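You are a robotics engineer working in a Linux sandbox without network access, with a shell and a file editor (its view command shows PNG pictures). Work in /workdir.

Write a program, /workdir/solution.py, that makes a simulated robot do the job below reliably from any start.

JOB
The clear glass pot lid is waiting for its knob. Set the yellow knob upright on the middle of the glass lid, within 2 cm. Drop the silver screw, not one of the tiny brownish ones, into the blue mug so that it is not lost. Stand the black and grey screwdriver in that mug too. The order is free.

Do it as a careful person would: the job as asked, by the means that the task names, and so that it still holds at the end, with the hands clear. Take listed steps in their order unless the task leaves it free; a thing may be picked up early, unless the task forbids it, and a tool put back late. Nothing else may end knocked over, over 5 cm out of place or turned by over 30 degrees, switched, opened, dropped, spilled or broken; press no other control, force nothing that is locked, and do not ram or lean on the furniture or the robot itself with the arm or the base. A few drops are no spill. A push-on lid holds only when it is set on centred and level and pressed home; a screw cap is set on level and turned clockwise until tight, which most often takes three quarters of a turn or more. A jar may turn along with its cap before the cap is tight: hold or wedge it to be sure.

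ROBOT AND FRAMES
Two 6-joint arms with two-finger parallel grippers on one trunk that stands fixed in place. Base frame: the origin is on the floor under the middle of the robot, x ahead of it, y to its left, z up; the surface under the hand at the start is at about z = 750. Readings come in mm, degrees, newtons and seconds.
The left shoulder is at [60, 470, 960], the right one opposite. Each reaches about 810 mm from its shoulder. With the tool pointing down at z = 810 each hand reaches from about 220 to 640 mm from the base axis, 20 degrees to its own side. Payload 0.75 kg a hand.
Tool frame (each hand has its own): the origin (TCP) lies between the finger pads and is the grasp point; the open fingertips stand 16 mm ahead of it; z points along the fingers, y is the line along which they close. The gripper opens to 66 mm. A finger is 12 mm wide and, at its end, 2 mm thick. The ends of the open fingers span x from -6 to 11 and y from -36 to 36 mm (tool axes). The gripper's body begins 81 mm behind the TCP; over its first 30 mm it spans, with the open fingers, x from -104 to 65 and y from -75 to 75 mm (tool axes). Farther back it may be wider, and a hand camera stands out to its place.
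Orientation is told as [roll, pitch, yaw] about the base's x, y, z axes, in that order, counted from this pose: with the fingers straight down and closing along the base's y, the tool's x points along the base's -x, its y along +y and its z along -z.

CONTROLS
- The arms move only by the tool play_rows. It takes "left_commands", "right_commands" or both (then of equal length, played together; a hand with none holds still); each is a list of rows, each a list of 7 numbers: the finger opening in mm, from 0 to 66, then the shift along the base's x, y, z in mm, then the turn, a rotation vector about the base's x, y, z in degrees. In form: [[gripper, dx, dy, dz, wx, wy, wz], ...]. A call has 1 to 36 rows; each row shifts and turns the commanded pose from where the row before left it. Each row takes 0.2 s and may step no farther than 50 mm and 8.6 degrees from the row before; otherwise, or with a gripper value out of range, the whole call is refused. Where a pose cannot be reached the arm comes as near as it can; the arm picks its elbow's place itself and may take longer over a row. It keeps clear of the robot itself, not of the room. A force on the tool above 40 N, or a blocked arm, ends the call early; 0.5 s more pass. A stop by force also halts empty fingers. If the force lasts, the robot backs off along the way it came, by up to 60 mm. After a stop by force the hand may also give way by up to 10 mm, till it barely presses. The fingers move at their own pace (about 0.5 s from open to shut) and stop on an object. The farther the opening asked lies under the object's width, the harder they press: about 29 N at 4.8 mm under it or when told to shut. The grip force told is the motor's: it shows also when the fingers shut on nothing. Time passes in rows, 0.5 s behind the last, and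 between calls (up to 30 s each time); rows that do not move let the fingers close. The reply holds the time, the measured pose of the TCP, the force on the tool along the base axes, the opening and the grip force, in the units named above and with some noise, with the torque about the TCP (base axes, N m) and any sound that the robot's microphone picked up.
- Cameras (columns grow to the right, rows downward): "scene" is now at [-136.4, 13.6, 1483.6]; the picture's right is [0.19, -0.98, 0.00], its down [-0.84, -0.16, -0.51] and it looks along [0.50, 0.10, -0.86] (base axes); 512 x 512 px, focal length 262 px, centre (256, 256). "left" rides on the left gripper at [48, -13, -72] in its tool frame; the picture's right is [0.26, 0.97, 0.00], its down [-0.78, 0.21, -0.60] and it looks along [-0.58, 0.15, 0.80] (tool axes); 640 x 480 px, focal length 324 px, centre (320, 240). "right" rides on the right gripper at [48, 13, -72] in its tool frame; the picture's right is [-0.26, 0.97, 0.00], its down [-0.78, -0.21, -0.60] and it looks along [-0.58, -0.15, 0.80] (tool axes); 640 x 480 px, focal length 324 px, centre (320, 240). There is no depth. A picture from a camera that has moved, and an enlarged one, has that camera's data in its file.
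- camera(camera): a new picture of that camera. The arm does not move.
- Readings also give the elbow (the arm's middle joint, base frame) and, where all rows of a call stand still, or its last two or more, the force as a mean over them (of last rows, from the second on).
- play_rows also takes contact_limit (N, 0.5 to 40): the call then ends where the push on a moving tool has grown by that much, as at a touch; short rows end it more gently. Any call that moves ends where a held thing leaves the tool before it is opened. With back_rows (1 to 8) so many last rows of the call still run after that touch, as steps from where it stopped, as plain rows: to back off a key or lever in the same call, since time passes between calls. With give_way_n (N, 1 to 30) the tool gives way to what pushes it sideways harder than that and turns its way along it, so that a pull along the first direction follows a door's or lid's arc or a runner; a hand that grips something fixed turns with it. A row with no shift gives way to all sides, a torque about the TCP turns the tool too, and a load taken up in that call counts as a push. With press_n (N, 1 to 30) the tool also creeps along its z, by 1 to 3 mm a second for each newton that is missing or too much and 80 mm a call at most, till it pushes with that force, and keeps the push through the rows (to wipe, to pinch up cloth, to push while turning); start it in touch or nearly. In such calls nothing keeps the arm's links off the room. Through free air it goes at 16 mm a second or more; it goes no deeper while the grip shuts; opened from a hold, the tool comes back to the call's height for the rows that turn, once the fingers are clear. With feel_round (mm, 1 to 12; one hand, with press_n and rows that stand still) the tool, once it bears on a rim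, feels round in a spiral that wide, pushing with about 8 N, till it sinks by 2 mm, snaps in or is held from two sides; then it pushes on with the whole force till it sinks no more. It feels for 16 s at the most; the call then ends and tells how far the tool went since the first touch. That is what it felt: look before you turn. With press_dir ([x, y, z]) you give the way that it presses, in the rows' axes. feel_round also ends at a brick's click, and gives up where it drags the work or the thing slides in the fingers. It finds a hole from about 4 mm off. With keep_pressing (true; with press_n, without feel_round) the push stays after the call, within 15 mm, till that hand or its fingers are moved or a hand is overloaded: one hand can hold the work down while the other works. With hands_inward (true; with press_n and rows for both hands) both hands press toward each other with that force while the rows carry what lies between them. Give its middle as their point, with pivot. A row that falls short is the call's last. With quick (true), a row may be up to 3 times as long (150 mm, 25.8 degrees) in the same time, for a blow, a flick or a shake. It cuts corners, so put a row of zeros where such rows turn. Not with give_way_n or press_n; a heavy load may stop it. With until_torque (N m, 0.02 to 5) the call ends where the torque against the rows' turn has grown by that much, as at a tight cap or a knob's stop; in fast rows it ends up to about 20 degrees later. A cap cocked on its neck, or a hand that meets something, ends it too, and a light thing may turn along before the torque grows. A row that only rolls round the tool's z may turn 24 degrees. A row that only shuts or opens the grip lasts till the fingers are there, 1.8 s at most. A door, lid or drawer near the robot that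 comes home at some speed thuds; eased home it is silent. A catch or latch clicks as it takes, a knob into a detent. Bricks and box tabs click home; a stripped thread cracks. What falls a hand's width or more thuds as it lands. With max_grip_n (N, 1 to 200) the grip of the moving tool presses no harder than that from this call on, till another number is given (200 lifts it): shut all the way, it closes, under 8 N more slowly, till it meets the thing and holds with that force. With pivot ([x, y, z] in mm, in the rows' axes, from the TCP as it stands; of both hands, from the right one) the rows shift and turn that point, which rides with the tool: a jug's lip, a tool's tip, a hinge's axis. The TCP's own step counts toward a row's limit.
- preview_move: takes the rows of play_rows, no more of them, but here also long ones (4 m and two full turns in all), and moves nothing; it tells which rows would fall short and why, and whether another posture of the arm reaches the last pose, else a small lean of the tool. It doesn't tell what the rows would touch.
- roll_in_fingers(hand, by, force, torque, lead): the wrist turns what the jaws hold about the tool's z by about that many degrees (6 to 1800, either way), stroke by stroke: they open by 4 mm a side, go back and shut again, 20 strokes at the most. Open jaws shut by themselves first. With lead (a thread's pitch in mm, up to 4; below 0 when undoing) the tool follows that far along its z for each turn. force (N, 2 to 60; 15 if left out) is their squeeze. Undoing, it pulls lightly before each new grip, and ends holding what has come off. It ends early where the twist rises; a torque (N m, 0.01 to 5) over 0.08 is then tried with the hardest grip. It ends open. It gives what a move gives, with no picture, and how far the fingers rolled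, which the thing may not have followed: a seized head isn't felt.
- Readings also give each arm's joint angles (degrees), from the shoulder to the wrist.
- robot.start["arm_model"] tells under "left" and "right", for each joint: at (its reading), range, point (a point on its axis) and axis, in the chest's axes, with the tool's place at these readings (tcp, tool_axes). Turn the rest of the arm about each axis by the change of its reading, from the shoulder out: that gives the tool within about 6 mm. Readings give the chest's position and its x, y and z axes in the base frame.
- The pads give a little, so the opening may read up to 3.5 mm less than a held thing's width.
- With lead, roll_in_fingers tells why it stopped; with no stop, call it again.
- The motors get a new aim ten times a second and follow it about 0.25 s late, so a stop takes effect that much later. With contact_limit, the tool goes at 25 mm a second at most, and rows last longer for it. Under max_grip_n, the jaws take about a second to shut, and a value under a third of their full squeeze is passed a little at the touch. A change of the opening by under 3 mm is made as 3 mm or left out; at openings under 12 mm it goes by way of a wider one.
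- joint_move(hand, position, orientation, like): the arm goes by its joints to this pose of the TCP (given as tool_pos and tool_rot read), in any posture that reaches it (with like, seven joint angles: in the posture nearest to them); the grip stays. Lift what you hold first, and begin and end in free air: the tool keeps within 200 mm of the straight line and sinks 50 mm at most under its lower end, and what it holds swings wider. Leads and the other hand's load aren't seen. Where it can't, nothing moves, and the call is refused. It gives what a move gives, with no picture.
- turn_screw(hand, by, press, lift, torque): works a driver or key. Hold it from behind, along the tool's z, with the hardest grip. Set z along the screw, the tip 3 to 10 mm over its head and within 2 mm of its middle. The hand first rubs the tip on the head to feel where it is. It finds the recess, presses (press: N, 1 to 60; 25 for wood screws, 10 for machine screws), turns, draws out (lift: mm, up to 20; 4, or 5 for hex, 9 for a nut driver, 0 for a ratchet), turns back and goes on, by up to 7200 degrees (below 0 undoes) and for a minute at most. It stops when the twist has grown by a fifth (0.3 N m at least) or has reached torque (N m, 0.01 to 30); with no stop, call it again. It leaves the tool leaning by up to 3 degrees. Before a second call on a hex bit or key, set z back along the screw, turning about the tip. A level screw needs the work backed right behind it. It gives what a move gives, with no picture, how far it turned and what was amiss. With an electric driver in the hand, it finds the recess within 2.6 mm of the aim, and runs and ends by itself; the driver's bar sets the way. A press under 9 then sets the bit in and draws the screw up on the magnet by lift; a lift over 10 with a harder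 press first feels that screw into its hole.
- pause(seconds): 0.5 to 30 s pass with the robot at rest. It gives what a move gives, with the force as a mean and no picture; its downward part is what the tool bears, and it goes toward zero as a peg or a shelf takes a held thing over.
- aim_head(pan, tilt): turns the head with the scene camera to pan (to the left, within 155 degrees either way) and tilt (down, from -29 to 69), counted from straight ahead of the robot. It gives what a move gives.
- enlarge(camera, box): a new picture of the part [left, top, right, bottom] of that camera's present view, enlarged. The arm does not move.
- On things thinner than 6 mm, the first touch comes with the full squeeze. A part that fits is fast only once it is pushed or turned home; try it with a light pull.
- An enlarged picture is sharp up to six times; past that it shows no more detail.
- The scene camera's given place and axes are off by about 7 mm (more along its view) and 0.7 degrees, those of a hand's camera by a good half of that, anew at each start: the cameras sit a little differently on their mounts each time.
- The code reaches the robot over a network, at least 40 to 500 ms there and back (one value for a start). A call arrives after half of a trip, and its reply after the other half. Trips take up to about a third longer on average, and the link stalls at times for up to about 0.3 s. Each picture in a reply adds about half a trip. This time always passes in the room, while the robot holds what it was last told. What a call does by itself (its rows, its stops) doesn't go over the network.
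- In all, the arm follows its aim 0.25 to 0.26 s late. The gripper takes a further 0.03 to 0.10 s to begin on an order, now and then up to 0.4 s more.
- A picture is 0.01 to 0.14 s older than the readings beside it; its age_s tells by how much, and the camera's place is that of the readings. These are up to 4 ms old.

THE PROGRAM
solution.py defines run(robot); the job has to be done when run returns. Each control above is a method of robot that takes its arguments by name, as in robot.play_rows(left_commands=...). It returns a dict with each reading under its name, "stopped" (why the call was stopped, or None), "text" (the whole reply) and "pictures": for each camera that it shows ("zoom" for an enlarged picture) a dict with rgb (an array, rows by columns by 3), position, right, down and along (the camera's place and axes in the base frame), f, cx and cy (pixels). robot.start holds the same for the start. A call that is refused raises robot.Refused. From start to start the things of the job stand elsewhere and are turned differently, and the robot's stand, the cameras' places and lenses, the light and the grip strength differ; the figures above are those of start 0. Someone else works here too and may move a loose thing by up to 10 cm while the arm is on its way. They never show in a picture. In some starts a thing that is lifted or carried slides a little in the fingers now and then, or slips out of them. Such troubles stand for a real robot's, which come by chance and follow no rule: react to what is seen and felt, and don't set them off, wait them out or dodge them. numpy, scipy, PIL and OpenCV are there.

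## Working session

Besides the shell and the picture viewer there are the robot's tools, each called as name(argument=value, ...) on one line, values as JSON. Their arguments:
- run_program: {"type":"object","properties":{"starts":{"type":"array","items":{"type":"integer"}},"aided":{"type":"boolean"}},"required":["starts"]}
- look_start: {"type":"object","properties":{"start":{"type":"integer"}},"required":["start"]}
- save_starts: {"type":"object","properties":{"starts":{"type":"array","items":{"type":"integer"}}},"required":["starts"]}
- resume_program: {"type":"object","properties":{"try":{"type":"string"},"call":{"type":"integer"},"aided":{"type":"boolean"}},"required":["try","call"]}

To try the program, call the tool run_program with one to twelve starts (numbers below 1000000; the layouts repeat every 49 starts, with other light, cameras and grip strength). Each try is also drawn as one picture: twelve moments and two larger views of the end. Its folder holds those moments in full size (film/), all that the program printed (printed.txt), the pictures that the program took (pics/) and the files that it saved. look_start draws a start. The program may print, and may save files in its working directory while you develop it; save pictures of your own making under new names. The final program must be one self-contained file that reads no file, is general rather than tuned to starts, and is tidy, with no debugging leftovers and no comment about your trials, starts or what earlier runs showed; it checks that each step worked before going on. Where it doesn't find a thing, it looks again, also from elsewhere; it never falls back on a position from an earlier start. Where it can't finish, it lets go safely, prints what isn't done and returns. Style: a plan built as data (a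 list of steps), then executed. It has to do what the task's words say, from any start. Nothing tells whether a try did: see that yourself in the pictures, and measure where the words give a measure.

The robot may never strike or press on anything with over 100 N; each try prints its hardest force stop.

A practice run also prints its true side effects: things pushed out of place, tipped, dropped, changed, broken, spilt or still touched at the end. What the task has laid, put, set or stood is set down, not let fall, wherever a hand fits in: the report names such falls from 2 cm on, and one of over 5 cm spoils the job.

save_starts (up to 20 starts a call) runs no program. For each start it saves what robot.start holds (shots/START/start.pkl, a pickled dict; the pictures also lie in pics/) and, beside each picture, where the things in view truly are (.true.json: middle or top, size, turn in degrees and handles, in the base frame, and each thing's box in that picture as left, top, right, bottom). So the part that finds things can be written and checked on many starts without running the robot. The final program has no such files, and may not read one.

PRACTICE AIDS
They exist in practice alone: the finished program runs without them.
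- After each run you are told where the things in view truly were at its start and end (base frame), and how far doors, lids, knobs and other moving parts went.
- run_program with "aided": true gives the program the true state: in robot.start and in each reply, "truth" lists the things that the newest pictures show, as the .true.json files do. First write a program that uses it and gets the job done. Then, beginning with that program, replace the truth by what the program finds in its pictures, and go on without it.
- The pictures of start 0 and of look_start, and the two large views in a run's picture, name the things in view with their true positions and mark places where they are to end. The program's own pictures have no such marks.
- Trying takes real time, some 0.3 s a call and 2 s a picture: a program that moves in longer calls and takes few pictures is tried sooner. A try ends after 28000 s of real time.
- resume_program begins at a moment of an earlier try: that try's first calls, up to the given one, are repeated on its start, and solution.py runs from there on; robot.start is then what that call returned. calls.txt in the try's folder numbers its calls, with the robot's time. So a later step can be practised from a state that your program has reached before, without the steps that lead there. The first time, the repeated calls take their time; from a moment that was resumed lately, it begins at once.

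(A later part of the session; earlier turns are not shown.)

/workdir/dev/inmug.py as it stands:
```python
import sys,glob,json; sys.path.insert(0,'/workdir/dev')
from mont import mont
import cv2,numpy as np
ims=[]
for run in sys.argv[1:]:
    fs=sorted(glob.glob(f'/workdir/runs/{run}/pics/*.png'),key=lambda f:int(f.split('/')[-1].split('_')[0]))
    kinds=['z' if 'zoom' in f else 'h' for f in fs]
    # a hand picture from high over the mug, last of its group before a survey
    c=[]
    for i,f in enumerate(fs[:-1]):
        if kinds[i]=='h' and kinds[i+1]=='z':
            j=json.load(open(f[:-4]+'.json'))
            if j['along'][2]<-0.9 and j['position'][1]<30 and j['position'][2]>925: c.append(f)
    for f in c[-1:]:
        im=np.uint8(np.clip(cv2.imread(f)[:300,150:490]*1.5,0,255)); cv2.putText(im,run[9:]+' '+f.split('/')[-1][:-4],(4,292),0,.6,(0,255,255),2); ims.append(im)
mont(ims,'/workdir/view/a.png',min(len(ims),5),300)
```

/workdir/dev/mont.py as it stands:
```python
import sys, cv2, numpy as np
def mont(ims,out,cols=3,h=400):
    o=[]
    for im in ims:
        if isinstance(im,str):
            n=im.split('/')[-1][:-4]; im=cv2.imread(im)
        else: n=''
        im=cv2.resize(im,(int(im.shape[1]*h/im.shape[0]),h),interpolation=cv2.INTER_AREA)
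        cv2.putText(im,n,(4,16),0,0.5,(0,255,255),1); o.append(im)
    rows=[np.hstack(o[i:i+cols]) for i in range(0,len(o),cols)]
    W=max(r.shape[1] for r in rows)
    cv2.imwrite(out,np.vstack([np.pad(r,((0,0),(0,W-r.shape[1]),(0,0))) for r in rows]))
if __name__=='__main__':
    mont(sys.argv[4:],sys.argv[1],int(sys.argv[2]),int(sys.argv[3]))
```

run_program(starts=[3038,3042,3046,3050,3054,3058,3062,3066,3070,3075,3079,3083])

```text
start 3038: the program ran to its end; ended at 321 s after 210 calls; force stops 0; side effects: none; picture: runs/067_start3038/film.png
truly, at the start (base frame, mm): lid knob middle [293.0, 435.0, 762.0], turned 167.0 degrees; glass lid middle [431.0, 197.0, 761.0], turned -88.0 degrees; silver screw middle [352.0, -23.0, 757.0], turned -56.0 degrees; mug middle [389.0, -221.0, 797.0], turned 7.0 degrees; cross-head screwdriver middle [300.0, -102.0, 762.0], turned 0.0 degrees; round base cover middle [591.0, -8.0, 848.0], turned -90.0 degrees; black screw middle [591.0, -8.0, 844.0], turned -90.0 degrees; electric pot middle [560.0, -9.0, 802.0], turned -90.0 degrees; pot switch middle [620.0, 73.0, 826.0], turned to -12.0 degrees (shut -12.0, open 12.0); lid latch middle [763.0, -159.0, 922.0], turned to -0.0 degrees (shut 0.0, open 60.0)
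truly, at the end (base frame, mm): lid knob middle [433.0, 191.0, 783.0], turned 152.0 degrees; glass lid middle [431.0, 197.0, 761.0], turned -88.0 degrees; mug middle [389.0, -221.0, 797.0], turned 7.0 degrees; cross-head screwdriver middle [386.0, -193.0, 869.0], turned -4.0 degrees; power bank middle [466.0, 579.0, 762.0], turned -85.0 degrees; microfibre cloth middle [546.0, -430.0, 772.0], its own corners [[576.0, -342.0, 753.0], [658.0, -510.0, 757.0], [516.0, -511.0, 759.0], [488.0, -350.0, 753.0]], 38% lying open; click pen middle [572.0, 480.0, 758.0], turned -104.0 degrees
truly, parts that move: pot switch turns from -12 (shut) to 12 (open) degrees: -12 at the start, -12 to -12 on the way, -12 at the end; lid latch turns from 0 (shut) to 60 (open) degrees: -0 at the start, -0 to -0 on the way, -0 at the end; power bank button slides from 0 (shut) to 1 (open) mm: -0 at the start, -0 to -0 on the way, -0 at the end; pen button slides from 0 (shut) to 5 (open) mm: -0 at the start, -0 to -0 on the way, -0 at the end
Done: the knob stands on the middle of the lid
Done: the silver screw is in the mug
Done: the screwdriver stands in the mug

start 3042: the program ran to its end; ended at 445 s after 302 calls; force stops 0; side effects: none; picture: runs/067_start3042/film.png
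truly, at the start (base frame, mm): lid knob middle [292.0, 302.0, 762.0], turned -112.0 degrees; glass lid middle [628.0, 244.0, 761.0], turned 56.0 degrees; silver screw middle [376.0, 186.0, 757.0], turned -12.0 degrees; mug middle [456.0, -180.0, 797.0], turned 103.0 degrees; cross-head screwdriver middle [350.0, -102.0, 762.0], turned 0.0 degrees; round base cover middle [641.0, -8.0, 848.0], turned -90.0 degrees; black screw middle [641.0, -8.0, 844.0], turned -90.0 degrees; electric pot middle [610.0, -9.0, 802.0], turned -90.0 degrees; pot switch middle [670.0, 73.0, 826.0], turned to -12.0 degrees (shut -12.0, open 12.0)
truly, at the end (base frame, mm): lid knob middle [623.0, 247.0, 783.0], turned -17.0 degrees; glass lid middle [628.0, 244.0, 761.0], turned 56.0 degrees; silver screw middle [440.0, -189.0, 760.0], turned 20.0 degrees; mug middle [456.0, -180.0, 797.0], turned 101.0 degrees; cross-head screwdriver middle [465.0, -196.0, 869.0], turned -16.0 degrees; power bank middle [516.0, 579.0, 762.0], turned -85.0 degrees; microfibre cloth middle [596.0, -430.0, 772.0], its own corners [[626.0, -342.0, 753.0], [708.0, -510.0, 757.0], [566.0, -511.0, 759.0], [538.0, -350.0, 753.0]], 38% lying open; click pen middle [622.0, 480.0, 758.0], turned -104.0 degrees
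truly, parts that move: pot switch turns from -12 (shut) to 12 (open) degrees: -12 at the start, -12 to -12 on the way, -12 at the end; power bank button slides from 0 (shut) to 1 (open) mm: -0 at the start, -0 to -0 on the way, -0 at the end; cook lever slides from 0 (shut) to 12 (open) mm: -0 at the start, -0 to -0 on the way, -0 at the end
Setback: the screw is not where it was.
Done: the knob stands on the middle of the lid
Done: the silver screw is in the mug
Done: the screwdriver stands in the mug

start 3046: the program ran to its end; ended at 443 s after 310 calls; force stops 0; side effects: none; picture: runs/067_start3046/film.png
truly, at the start (base frame, mm): lid knob middle [416.0, 455.0, 762.0], turned -48.0 degrees; glass lid middle [561.0, 265.0, 761.0], turned -125.0 degrees; silver screw middle [348.0, 248.0, 757.0], turned 57.0 degrees; mug middle [469.0, -165.0, 797.0], turned 149.0 degrees; cross-head screwdriver middle [350.0, -52.0, 762.0], turned 0.0 degrees; round base cover middle [641.0, 42.0, 848.0], turned -90.0 degrees; electric pot middle [610.0, 41.0, 802.0], turned -90.0 degrees
truly, at the end (base frame, mm): lid knob middle [562.0, 263.0, 783.0], turned -18.0 degrees; glass lid middle [561.0, 265.0, 761.0], turned -125.0 degrees; silver screw middle [483.0, -177.0, 760.0], turned 95.0 degrees; mug middle [469.0, -165.0, 797.0], turned 149.0 degrees; cross-head screwdriver middle [512.0, -163.0, 870.0], turned 10.0 degrees; power bank middle [516.0, 629.0, 762.0], turned -85.0 degrees; microfibre cloth middle [596.0, -380.0, 772.0], its own corners [[626.0, -292.0, 753.0], [708.0, -460.0, 757.0], [566.0, -461.0, 759.0], [538.0, -300.0, 753.0]], 38% lying open; click pen middle [622.0, 530.0, 758.0], turned -104.0 degrees
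truly, parts that move: power bank button slides from 0 (shut) to 1 (open) mm: -0 at the start, -0 to -0 on the way, -0 at the end; pen button slides from 0 (shut) to 5 (open) mm: -0 at the start, -0 to -0 on the way, -0 at the end; pot switch turns from -12 (shut) to 12 (open) degrees: -12 at the start, -12 to -12 on the way, -12 at the end; lid latch turns from 0 (shut) to 60 (open) degrees: -0 at the start, -0 to -0 on the way, -0 at the end; rice cooker lid turns from 0 (shut) to 93 (open) degrees: -0 at the start, -0 to -0 on the way, -0 at the end; cook lever slides from 0 (shut) to 12 (open) mm: -0 at the start, -0 to -0 on the way, -0 at the end
Setback: the right arm was stopped: stopped in row 6 (right hand): the held thing left the tool; the commanded pose is now the measured one.
Setback: the load slipped out of the fingers.
Done: the knob stands on the middle of the lid
Done: the silver screw is in the mug
Done: the screwdriver stands in the mug

start 3050: the program ran to its end; ended at 282 s after 229 calls; force stops 0; side effects: none; picture: runs/067_start3050/film.png
truly, at the start (base frame, mm): lid knob middle [278.0, 237.0, 762.0], turned -136.0 degrees; glass lid middle [541.0, 224.0, 761.0], turned 85.0 degrees; silver screw middle [404.0, 12.0, 757.0], turned -169.0 degrees; mug middle [469.0, -196.0, 797.0], turned -157.0 degrees; cross-head screwdriver middle [350.0, -102.0, 762.0], turned 0.0 degrees; round base cover middle [641.0, -8.0, 848.0], turned -90.0 degrees; electric pot middle [610.0, -9.0, 802.0], turned -90.0 degrees
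truly, at the end (base frame, mm): lid knob middle [542.0, 222.0, 783.0], turned 147.0 degrees; glass lid middle [541.0, 224.0, 761.0], turned 85.0 degrees; mug middle [469.0, -196.0, 797.0], turned -157.0 degrees; cross-head screwdriver middle [498.0, -192.0, 869.0], turned 1.0 degrees; power bank middle [516.0, 580.0, 762.0], turned -85.0 degrees; microfibre cloth middle [596.0, -430.0, 772.0], its own corners [[626.0, -342.0, 753.0], [708.0, -510.0, 757.0], [566.0, -510.0, 759.0], [538.0, -350.0, 753.0]], 38% lying open; click pen middle [622.0, 480.0, 758.0], turned -104.0 degrees
truly, parts that move: power bank button slides from 0 (shut) to 1 (open) mm: -0 at the start, -0 to -0 on the way, -0 at the end; cook lever slides from 0 (shut) to 12 (open) mm: -0 at the start, -0 to -0 on the way, -0 at the end; lid latch turns from 0 (shut) to 60 (open) degrees: -0 at the start, -0 to -0 on the way, -0 at the end
Setback: the knob is not where it was.
Done: the knob stands on the middle of the lid
Done: the silver screw is in the mug
Done: the screwdriver stands in the mug

start 3054: the program ran to its end; ended at 365 s after 310 calls; force stops 0; side effects: none; picture: runs/067_start3054/film.png
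truly, at the start (base frame, mm): lid knob middle [289.0, 471.0, 762.0], turned 10.0 degrees; glass lid middle [428.0, 295.0, 761.0], turned -16.0 degrees; silver screw middle [378.0, 171.0, 757.0], turned -168.0 degrees; mug middle [479.0, -122.0, 797.0], turned 151.0 degrees; cross-head screwdriver middle [350.0, -52.0, 762.0], turned 0.0 degrees; round base cover middle [641.0, 42.0, 848.0], turned -90.0 degrees; click pen middle [622.0, 530.0, 758.0], turned -104.0 degrees; power bank middle [516.0, 630.0, 762.0], turned -85.0 degrees
truly, at the end (base frame, mm): lid knob middle [432.0, 292.0, 783.0], turned -32.0 degrees; glass lid middle [428.0, 295.0, 761.0], turned -16.0 degrees; silver screw middle [490.0, -119.0, 760.0], turned -76.0 degrees; mug middle [479.0, -122.0, 797.0], turned 151.0 degrees; cross-head screwdriver middle [466.0, -123.0, 862.0], turned -24.0 degrees; power bank middle [516.0, 630.0, 762.0], turned -85.0 degrees; microfibre cloth middle [596.0, -380.0, 772.0], its own corners [[626.0, -292.0, 753.0], [708.0, -460.0, 757.0], [566.0, -460.0, 759.0], [538.0, -300.0, 753.0]], 38% lying open; click pen middle [622.0, 530.0, 758.0], turned -104.0 degrees
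truly, parts that move: power bank button slides from 0 (shut) to 1 (open) mm: -0 at the start, -0 to -0 on the way, -0 at the end; pen button slides from 0 (shut) to 5 (open) mm: -0 at the start, -0 to -0 on the way, -0 at the end; pot switch turns from -12 (shut) to 12 (open) degrees: -12 at the start, -12 to -12 on the way, -12 at the end; lid latch turns from 0 (shut) to 60 (open) degrees: -0 at the start, -0 to -0 on the way, -0 at the end; rice cooker lid turns from 0 (shut) to 93 (open) degrees: -0 at the start, -0 to -0 on the way, -0 at the end; cook lever slides from 0 (shut) to 12 (open) mm: -0 at the start, -0 to -0 on the way, -0 at the end
Setback: the knob is not where it was.
Done: the knob stands on the middle of the lid
Done: the silver screw is in the mug
Done: the screwdriver stands in the mug

start 3058: the program ran to its end; ended at 266 s after 207 calls; force stops 0; side effects: none; picture: runs/067_start3058/film.png
truly, at the start (base frame, mm): lid knob middle [380.0, 315.0, 762.0], turned 164.0 degrees; glass lid middle [528.0, 125.0, 761.0], turned -179.0 degrees; silver screw middle [397.0, -82.0, 757.0], turned -99.0 degrees; mug middle [460.0, -158.0, 797.0], turned -90.0 degrees; cross-head screwdriver middle [350.0, -152.0, 762.0], turned 0.0 degrees; round base cover middle [641.0, -58.0, 848.0], turned -90.0 degrees; black screw middle [641.0, -58.0, 844.0], turned -90.0 degrees; electric pot middle [610.0, -59.0, 802.0], turned -90.0 degrees; pot switch middle [670.0, 23.0, 826.0], turned to -12.0 degrees (shut -12.0, open 12.0); microfibre cloth middle [596.0, -480.0, 772.0], its own corners [[626.0, -392.0, 753.0], [708.0, -560.0, 757.0], [566.0, -560.0, 759.0], [538.0, -400.0, 753.0]], 38% lying open
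truly, at the end (base frame, mm): lid knob middle [531.0, 124.0, 783.0], turned 148.0 degrees; glass lid middle [528.0, 125.0, 761.0], turned -179.0 degrees; mug middle [460.0, -156.0, 797.0], turned -93.0 degrees; cross-head screwdriver middle [446.0, -165.0, 866.0], turned -34.0 degrees; power bank middle [516.0, 530.0, 762.0], turned -85.0 degrees; microfibre cloth middle [596.0, -480.0, 772.0], its own corners [[626.0, -392.0, 753.0], [708.0, -560.0, 757.0], [566.0, -560.0, 759.0], [538.0, -400.0, 753.0]], 38% lying open; click pen middle [622.0, 430.0, 758.0], turned -104.0 degrees
truly, parts that move: pot switch turns from -12 (shut) to 12 (open) degrees: -12 at the start, -12 to -12 on the way, -12 at the end; power bank button slides from 0 (shut) to 1 (open) mm: -0 at the start, -0 to -0 on the way, -0 at the end; pen button slides from 0 (shut) to 5 (open) mm: -0 at the start, -0 to -0 on the way, -0 at the end; cook lever slides from 0 (shut) to 12 (open) mm: -0 at the start, -0 to -0 on the way, -0 at the end; lid latch turns from 0 (shut) to 60 (open) degrees: -0 at the start, -0 to -0 on the way, -0 at the end
Done: the knob stands on the middle of the lid
Done: the silver screw is in the mug
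Done: the screwdriver stands in the mug

start 3062: the program ran to its end; ended at 335 s after 278 calls; force stops 0; side effects: none; picture: runs/067_start3062/film.png
truly, at the start (base frame, mm): lid knob middle [416.0, 330.0, 762.0], turned -179.0 degrees; glass lid middle [465.0, 181.0, 761.0], turned 84.0 degrees; silver screw middle [348.0, 101.0, 757.0], turned -177.0 degrees; mug middle [509.0, -181.0, 797.0], turned -30.0 degrees; cross-head screwdriver middle [350.0, -102.0, 762.0], turned 0.0 degrees; round base cover middle [641.0, -8.0, 848.0], turned -90.0 degrees; black screw middle [641.0, -8.0, 844.0], turned -90.0 degrees; electric pot middle [610.0, -9.0, 802.0], turned -90.0 degrees; pot switch middle [670.0, 73.0, 826.0], turned to -12.0 degrees (shut -12.0, open 12.0)
truly, at the end (base frame, mm): lid knob middle [466.0, 179.0, 783.0], turned 154.0 degrees; glass lid middle [465.0, 181.0, 761.0], turned 84.0 degrees; silver screw middle [513.0, -155.0, 760.0], turned 96.0 degrees; mug middle [509.0, -181.0, 797.0], turned -30.0 degrees; cross-head screwdriver middle [506.0, -171.0, 869.0], turned -7.0 degrees; power bank middle [516.0, 580.0, 762.0], turned -85.0 degrees; microfibre cloth middle [596.0, -430.0, 772.0], its own corners [[626.0, -342.0, 753.0], [708.0, -510.0, 757.0], [566.0, -510.0, 759.0], [538.0, -350.0, 753.0]], 38% lying open; click pen middle [622.0, 480.0, 758.0], turned -104.0 degrees
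truly, parts that move: pot switch turns from -12 (shut) to 12 (open) degrees: -12 at the start, -12 to -12 on the way, -12 at the end; power bank button slides from 0 (shut) to 1 (open) mm: -0 at the start, -0 to -0 on the way, -0 at the end; lid latch turns from 0 (shut) to 60 (open) degrees: -0 at the start, -0 to -0 on the way, -0 at the end; cook lever slides from 0 (shut) to 12 (open) mm: -0 at the start, -0 to -0 on the way, -0 at the end; rice cooker lid turns from 0 (shut) to 93 (open) degrees: -0 at the start, -0 to -0 on the way, -0 at the end
Done: the knob stands on the middle of the lid
Done: the silver screw is in the mug
Done: the screwdriver stands in the mug

start 3066: the program ran to its end; ended at 367 s after 237 calls; force stops 0; side effects: none; picture: runs/067_start3066/film.png
truly, at the start (base frame, mm): lid knob middle [230.0, 403.0, 762.0], turned 60.0 degrees; glass lid middle [507.0, 231.0, 761.0], turned 138.0 degrees; mug middle [499.0, -185.0, 797.0], turned -81.0 degrees; cross-head screwdriver middle [300.0, -102.0, 762.0], turned 0.0 degrees; round base cover middle [591.0, -8.0, 848.0], turned -90.0 degrees; black screw middle [591.0, -8.0, 844.0], turned -90.0 degrees; electric pot middle [560.0, -9.0, 802.0], turned -90.0 degrees; lid latch middle [763.0, -159.0, 922.0], turned to -0.0 degrees (shut 0.0, open 60.0)
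truly, at the end (base frame, mm): lid knob middle [507.0, 230.0, 783.0], turned 153.0 degrees; glass lid middle [507.0, 231.0, 761.0], turned 138.0 degrees; mug middle [499.0, -184.0, 797.0], turned -83.0 degrees; cross-head screwdriver middle [498.0, -162.0, 869.0], turned -46.0 degrees; power bank middle [466.0, 579.0, 762.0], turned -85.0 degrees; microfibre cloth middle [546.0, -430.0, 772.0], its own corners [[576.0, -342.0, 753.0], [658.0, -510.0, 757.0], [516.0, -511.0, 759.0], [488.0, -350.0, 753.0]], 38% lying open; click pen middle [572.0, 480.0, 758.0], turned -104.0 degrees
truly, parts that move: lid latch turns from 0 (shut) to 60 (open) degrees: -0 at the start, -0 to -0 on the way, -0 at the end; power bank button slides from 0 (shut) to 1 (open) mm: -0 at the start, -0 to -0 on the way, -0 at the end; pen button slides from 0 (shut) to 5 (open) mm: -0 at the start, -0 to -0 on the way, -0 at the end; rice cooker lid turns from 0 (shut) to 93 (open) degrees: -0 at the start, -0 to -0 on the way, -0 at the end; cook lever slides from 0 (shut) to 12 (open) mm: -0 at the start, -0 to -0 on the way, -0 at the end
Done: the knob stands on the middle of the lid
Done: the silver screw is in the mug
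Done: the screwdriver stands in the mug

start 3070: the program ran to its end; ended at 417 s after 326 calls; force stops 0; side effects: none; picture: runs/067_start3070/film.png
truly, at the start (base frame, mm): lid knob middle [337.0, 410.0, 762.0], turned 45.0 degrees; glass lid middle [450.0, 230.0, 761.0], turned 112.0 degrees; mug middle [592.0, -198.0, 797.0], turned -26.0 degrees; cross-head screwdriver middle [400.0, -102.0, 762.0], turned 0.0 degrees
truly, at the end (base frame, mm): lid knob middle [449.0, 226.0, 783.0], turned -36.0 degrees; glass lid middle [450.0, 230.0, 761.0], turned 112.0 degrees; silver screw middle [583.0, -192.0, 760.0], turned 154.0 degrees; mug middle [592.0, -198.0, 797.0], turned -26.0 degrees; cross-head screwdriver middle [565.0, -194.0, 869.0], turned -35.0 degrees; power bank middle [566.0, 579.0, 762.0], turned -85.0 degrees
truly, parts that move: power bank button slides from 0 (shut) to 1 (open) mm: -0 at the start, -0 to -0 on the way, -0 at the end; pen button slides from 0 (shut) to 5 (open) mm: -0 at the start, -0 to -0 on the way, -0 at the end; pot switch turns from -12 (shut) to 12 (open) degrees: -12 at the start, -12 to -12 on the way, -12 at the end; lid latch turns from 0 (shut) to 60 (open) degrees: -0 at the start, -0 to -0 on the way, -0 at the end; rice cooker lid turns from 0 (shut) to 93 (open) degrees: -0 at the start, -0 to -0 on the way, -0 at the end; cook lever slides from 0 (shut) to 12 (open) mm: -0 at the start, -0 to -0 on the way, -0 at the end
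Setback: the knob is not where it was.
Done: the knob stands on the middle of the lid
Done: the silver screw is in the mug
Done: the screwdriver stands in the mug

start 3075: the program ran to its end; ended at 346 s after 218 calls; force stops 0; side effects: none; picture: runs/067_start3075/film.png
truly, at the start (base frame, mm): lid knob middle [371.0, 298.0, 762.0], turned -177.0 degrees; glass lid middle [591.0, 188.0, 761.0], turned -62.0 degrees; silver screw middle [379.0, 89.0, 757.0], turned 108.0 degrees; mug middle [481.0, -211.0, 797.0], turned -178.0 degrees; cross-head screwdriver middle [350.0, -152.0, 762.0], turned 0.0 degrees; round base cover middle [641.0, -58.0, 848.0], turned -90.0 degrees; electric pot middle [610.0, -59.0, 802.0], turned -90.0 degrees; pot switch middle [670.0, 23.0, 826.0], turned to -12.0 degrees (shut -12.0, open 12.0)
truly, at the end (base frame, mm): lid knob middle [590.0, 189.0, 783.0], turned 152.0 degrees; glass lid middle [591.0, 188.0, 761.0], turned -62.0 degrees; mug middle [481.0, -211.0, 797.0], turned -178.0 degrees; cross-head screwdriver middle [512.0, -184.0, 865.0], turned -13.0 degrees; power bank middle [516.0, 529.0, 762.0], turned -85.0 degrees; microfibre cloth middle [596.0, -480.0, 772.0], its own corners [[626.0, -392.0, 753.0], [708.0, -560.0, 757.0], [566.0, -561.0, 759.0], [538.0, -400.0, 753.0]], 38% lying open; click pen middle [622.0, 430.0, 758.0], turned -104.0 degrees
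truly, parts that move: pot switch turns from -12 (shut) to 12 (open) degrees: -12 at the start, -12 to -12 on the way, -12 at the end; power bank button slides from 0 (shut) to 1 (open) mm: -0 at the start, -0 to -0 on the way, -0 at the end; cook lever slides from 0 (shut) to 12 (open) mm: -0 at the start, -0 to -0 on the way, -0 at the end; rice cooker lid turns from 0 (shut) to 93 (open) degrees: -0 at the start, -0 to -0 on the way, -0 at the end; lid latch turns from 0 (shut) to 60 (open) degrees: -0 at the start, -0 to -0 on the way, -0 at the end
Done: the knob stands on the middle of the lid
Done: the silver screw is in the mug
Done: the screwdriver stands in the mug

start 3079: the program ran to its end; ended at 272 s after 209 calls; force stops 0; side effects: none; picture: runs/067_start3079/film.png
truly, at the start (base frame, mm): lid knob middle [323.0, 344.0, 762.0], turned 98.0 degrees; glass lid middle [556.0, 191.0, 761.0], turned 29.0 degrees; silver screw middle [326.0, -18.0, 757.0], turned 48.0 degrees; mug middle [472.0, -284.0, 797.0], turned -110.0 degrees; cross-head screwdriver middle [350.0, -152.0, 762.0], turned 0.0 degrees; round base cover middle [641.0, -58.0, 848.0], turned -90.0 degrees; electric pot middle [610.0, -59.0, 802.0], turned -90.0 degrees
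truly, at the end (base frame, mm): lid knob middle [559.0, 192.0, 783.0], turned 149.0 degrees; glass lid middle [556.0, 191.0, 761.0], turned 28.0 degrees; mug middle [472.0, -284.0, 797.0], turned -110.0 degrees; cross-head screwdriver middle [473.0, -236.0, 871.0], turned -67.0 degrees; power bank middle [516.0, 530.0, 762.0], turned -85.0 degrees; microfibre cloth middle [596.0, -480.0, 772.0], its own corners [[626.0, -392.0, 753.0], [708.0, -560.0, 757.0], [566.0, -560.0, 759.0], [538.0, -400.0, 753.0]], 38% lying open; click pen middle [622.0, 430.0, 758.0], turned -104.0 degrees
truly, parts that move: power bank button slides from 0 (shut) to 1 (open) mm: -0 at the start, -0 to -0 on the way, -0 at the end; cook lever slides from 0 (shut) to 12 (open) mm: -0 at the start, -0 to -0 on the way, -0 at the end; lid latch turns from 0 (shut) to 60 (open) degrees: -0 at the start, -0 to -0 on the way, -0 at the end; rice cooker lid turns from 0 (shut) to 93 (open) degrees: -0 at the start, -0 to -0 on the way, -0 at the end
Done: the knob stands on the middle of the lid
Done: the silver screw is in the mug
Done: the screwdriver stands in the mug

start 3083: the program ran to its end; ended at 270 s after 218 calls; force stops 0; side effects: none; picture: runs/067_start3083/film.png
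truly, at the start (base frame, mm): lid knob middle [278.0, 444.0, 762.0], turned 15.0 degrees; glass lid middle [392.0, 289.0, 761.0], turned 97.0 degrees; silver screw middle [326.0, 92.0, 757.0], turned 104.0 degrees; mug middle [410.0, -58.0, 797.0], turned -90.0 degrees; cross-head screwdriver middle [300.0, -52.0, 762.0], turned 0.0 degrees; round base cover middle [591.0, 42.0, 848.0], turned -90.0 degrees; black screw middle [591.0, 42.0, 844.0], turned -90.0 degrees; electric pot middle [560.0, 41.0, 802.0], turned -90.0 degrees; click pen middle [572.0, 530.0, 758.0], turned -104.0 degrees; power bank middle [466.0, 629.0, 762.0], turned -85.0 degrees; power bank button middle [476.0, 687.0, 775.0], slid to -0.0 (shut 0.0, open 1.0); lid latch middle [763.0, -109.0, 922.0], turned to -0.0 degrees (shut 0.0, open 60.0)
truly, at the end (base frame, mm): lid knob middle [392.0, 291.0, 783.0], turned -27.0 degrees; glass lid middle [392.0, 289.0, 761.0], turned 97.0 degrees; silver screw middle [413.0, -34.0, 760.0], turned 171.0 degrees; mug middle [410.0, -58.0, 797.0], turned -90.0 degrees; cross-head screwdriver middle [400.0, -67.0, 869.0], turned -1.0 degrees; power bank middle [466.0, 629.0, 762.0], turned -85.0 degrees; microfibre cloth middle [546.0, -380.0, 772.0], its own corners [[576.0, -292.0, 753.0], [658.0, -460.0, 757.0], [516.0, -461.0, 759.0], [488.0, -300.0, 753.0]], 38% lying open; click pen middle [572.0, 530.0, 758.0], turned -104.0 degrees
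truly, parts that move: power bank button slides from 0 (shut) to 1 (open) mm: -0 at the start, -0 to -0 on the way, -0 at the end; lid latch turns from 0 (shut) to 60 (open) degrees: -0 at the start, -0 to -0 on the way, -0 at the end; pot switch turns from -12 (shut) to 12 (open) degrees: -12 at the start, -12 to -12 on the way, -12 at the end; pen button slides from 0 (shut) to 5 (open) mm: -0 at the start, -0 to -0 on the way, -0 at the end; cook lever slides from 0 (shut) to 12 (open) mm: -0 at the start, -0 to -0 on the way, -0 at the end
Done: the knob stands on the middle of the lid
Done: the silver screw is in the mug
Done: the screwdriver stands in the mug
```

```bash
cd /workdir && python3 dev/inmug.py 067_start3038 067_start3050 067_start3058 067_start3066 067_start3075 067_start3079 && cp view/a.png view/b.png && python3 - <<'E'
import sys,glob,json; sys.path.insert(0,'dev')
from mont import mont
import cv2,numpy as np
ims=[]
for d in sorted(glob.glob('runs/067_*')):
    f=sorted(glob.glob(d+'/film/*'))[-1]; im=cv2.imread(f); h,w=im.shape[:2]
    s=h/512; x0=(w-h)//2
    c=im[int(130*s):int(300*s), x0+int(130*s):x0+int(420*s)]
    c=cv2.resize(c,None,fx=1.5/s,fy=1.5/s,interpolation=cv2.INTER_CUBIC); cv2.putText(c,d[-4:],(4,20),0,.6,(0,255,255),2); ims.append(c)
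mont(ims,'view/a.png',4,255)
E
ls runs/067_start3046/pics | grep png | sort -n | tail -42 | tr '\n' ' '
```

```text
182_right.png 184_right.png 186_right.png 198_right.png 213_right.png 225_right.png 235_right.png 238_right.png 246_zoom.png 247_zoom.png 248_zoom.png 249_zoom.png 250_zoom.png 251_zoom.png 254_right.png 257_zoom.png 258_zoom.png 259_zoom.png 260_zoom.png 261_zoom.png 262_zoom.png 266_right.png 269_right.png 271_right.png 293_zoom.png 294_zoom.png 295_zoom.png 296_zoom.png 297_zoom.png 298_zoom.png 301_right.png 304_right.png 306_right.png 325_zoom.png 327_zoom.png 329_zoom.png 347_zoom.png 348_zoom.png 349_zoom.png 350_zoom.png 351_zoom.png 352_zoom.png 
```

View /workdir/view/b.png

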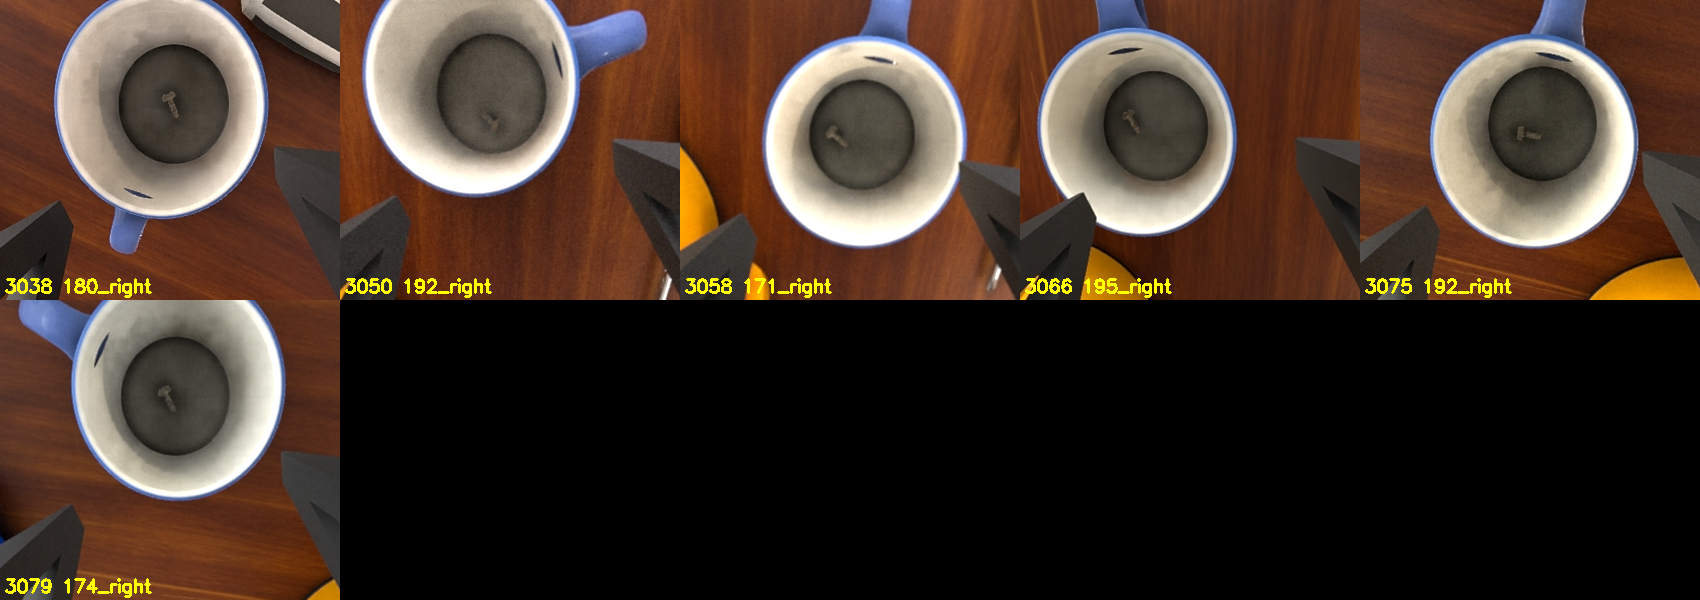

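View /workdir/view/a.png

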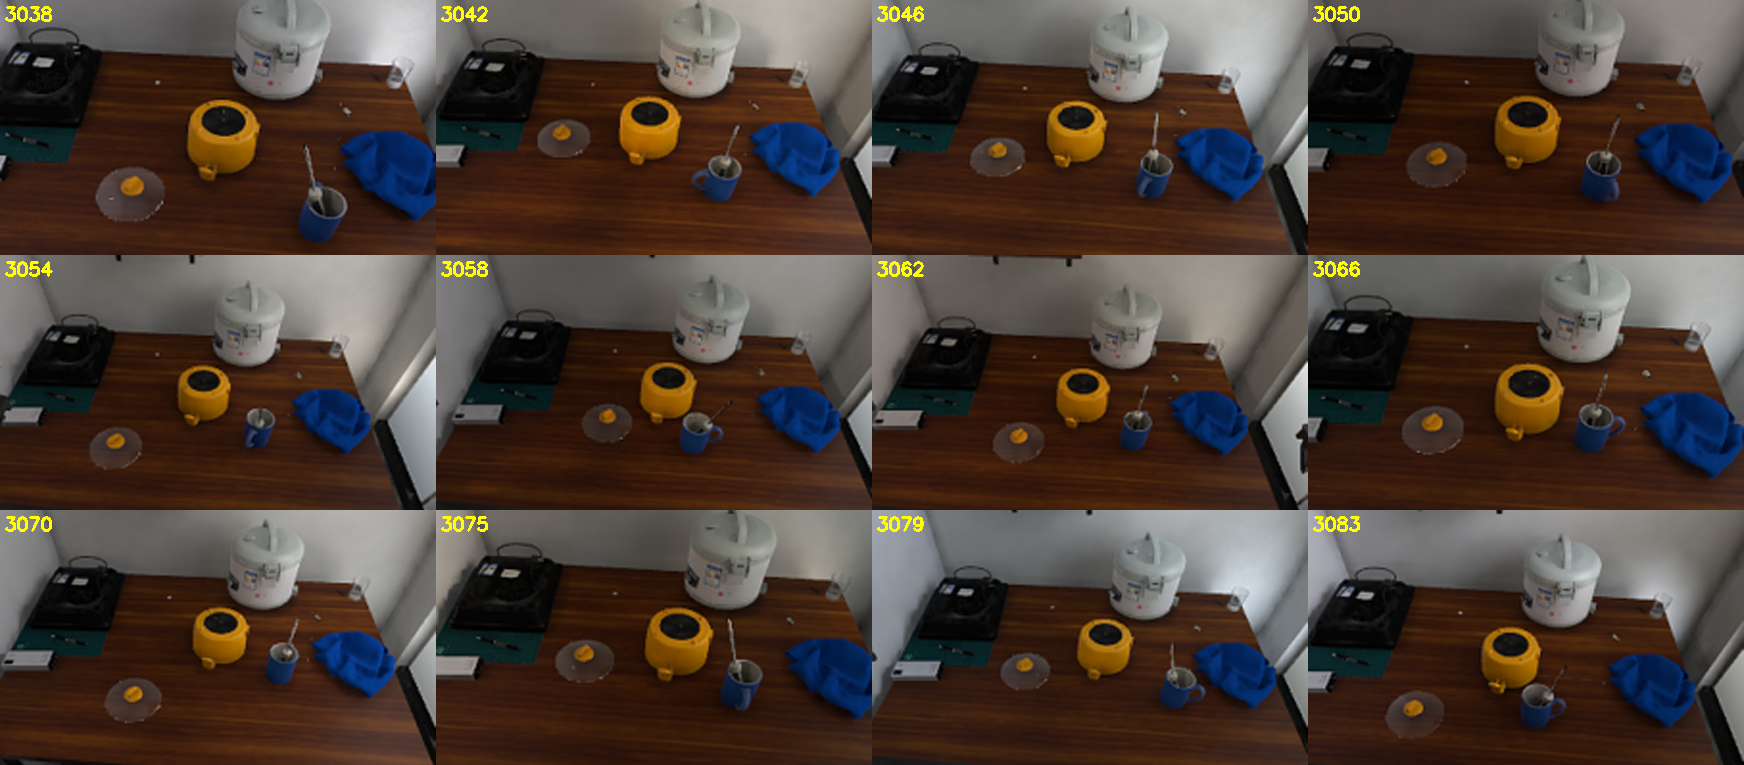

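```bash
cd /workdir && P=runs/067_start3046/pics; python3 dev/mont.py view/a.png 4 300 $P/254_right.png $P/266_right.png $P/271_right.png $P/301_right.png; cmp solution.py final_candidate_6.py && echo clean; grep -c -i -E "truth|pickle|open\(|Spy" solution.py
```

```text
clean
0
```

View /workdir/view/a.png

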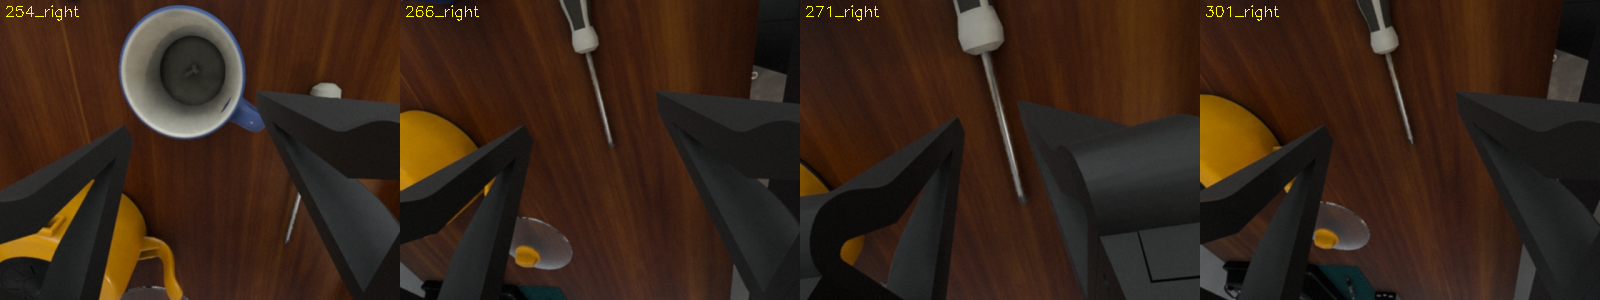

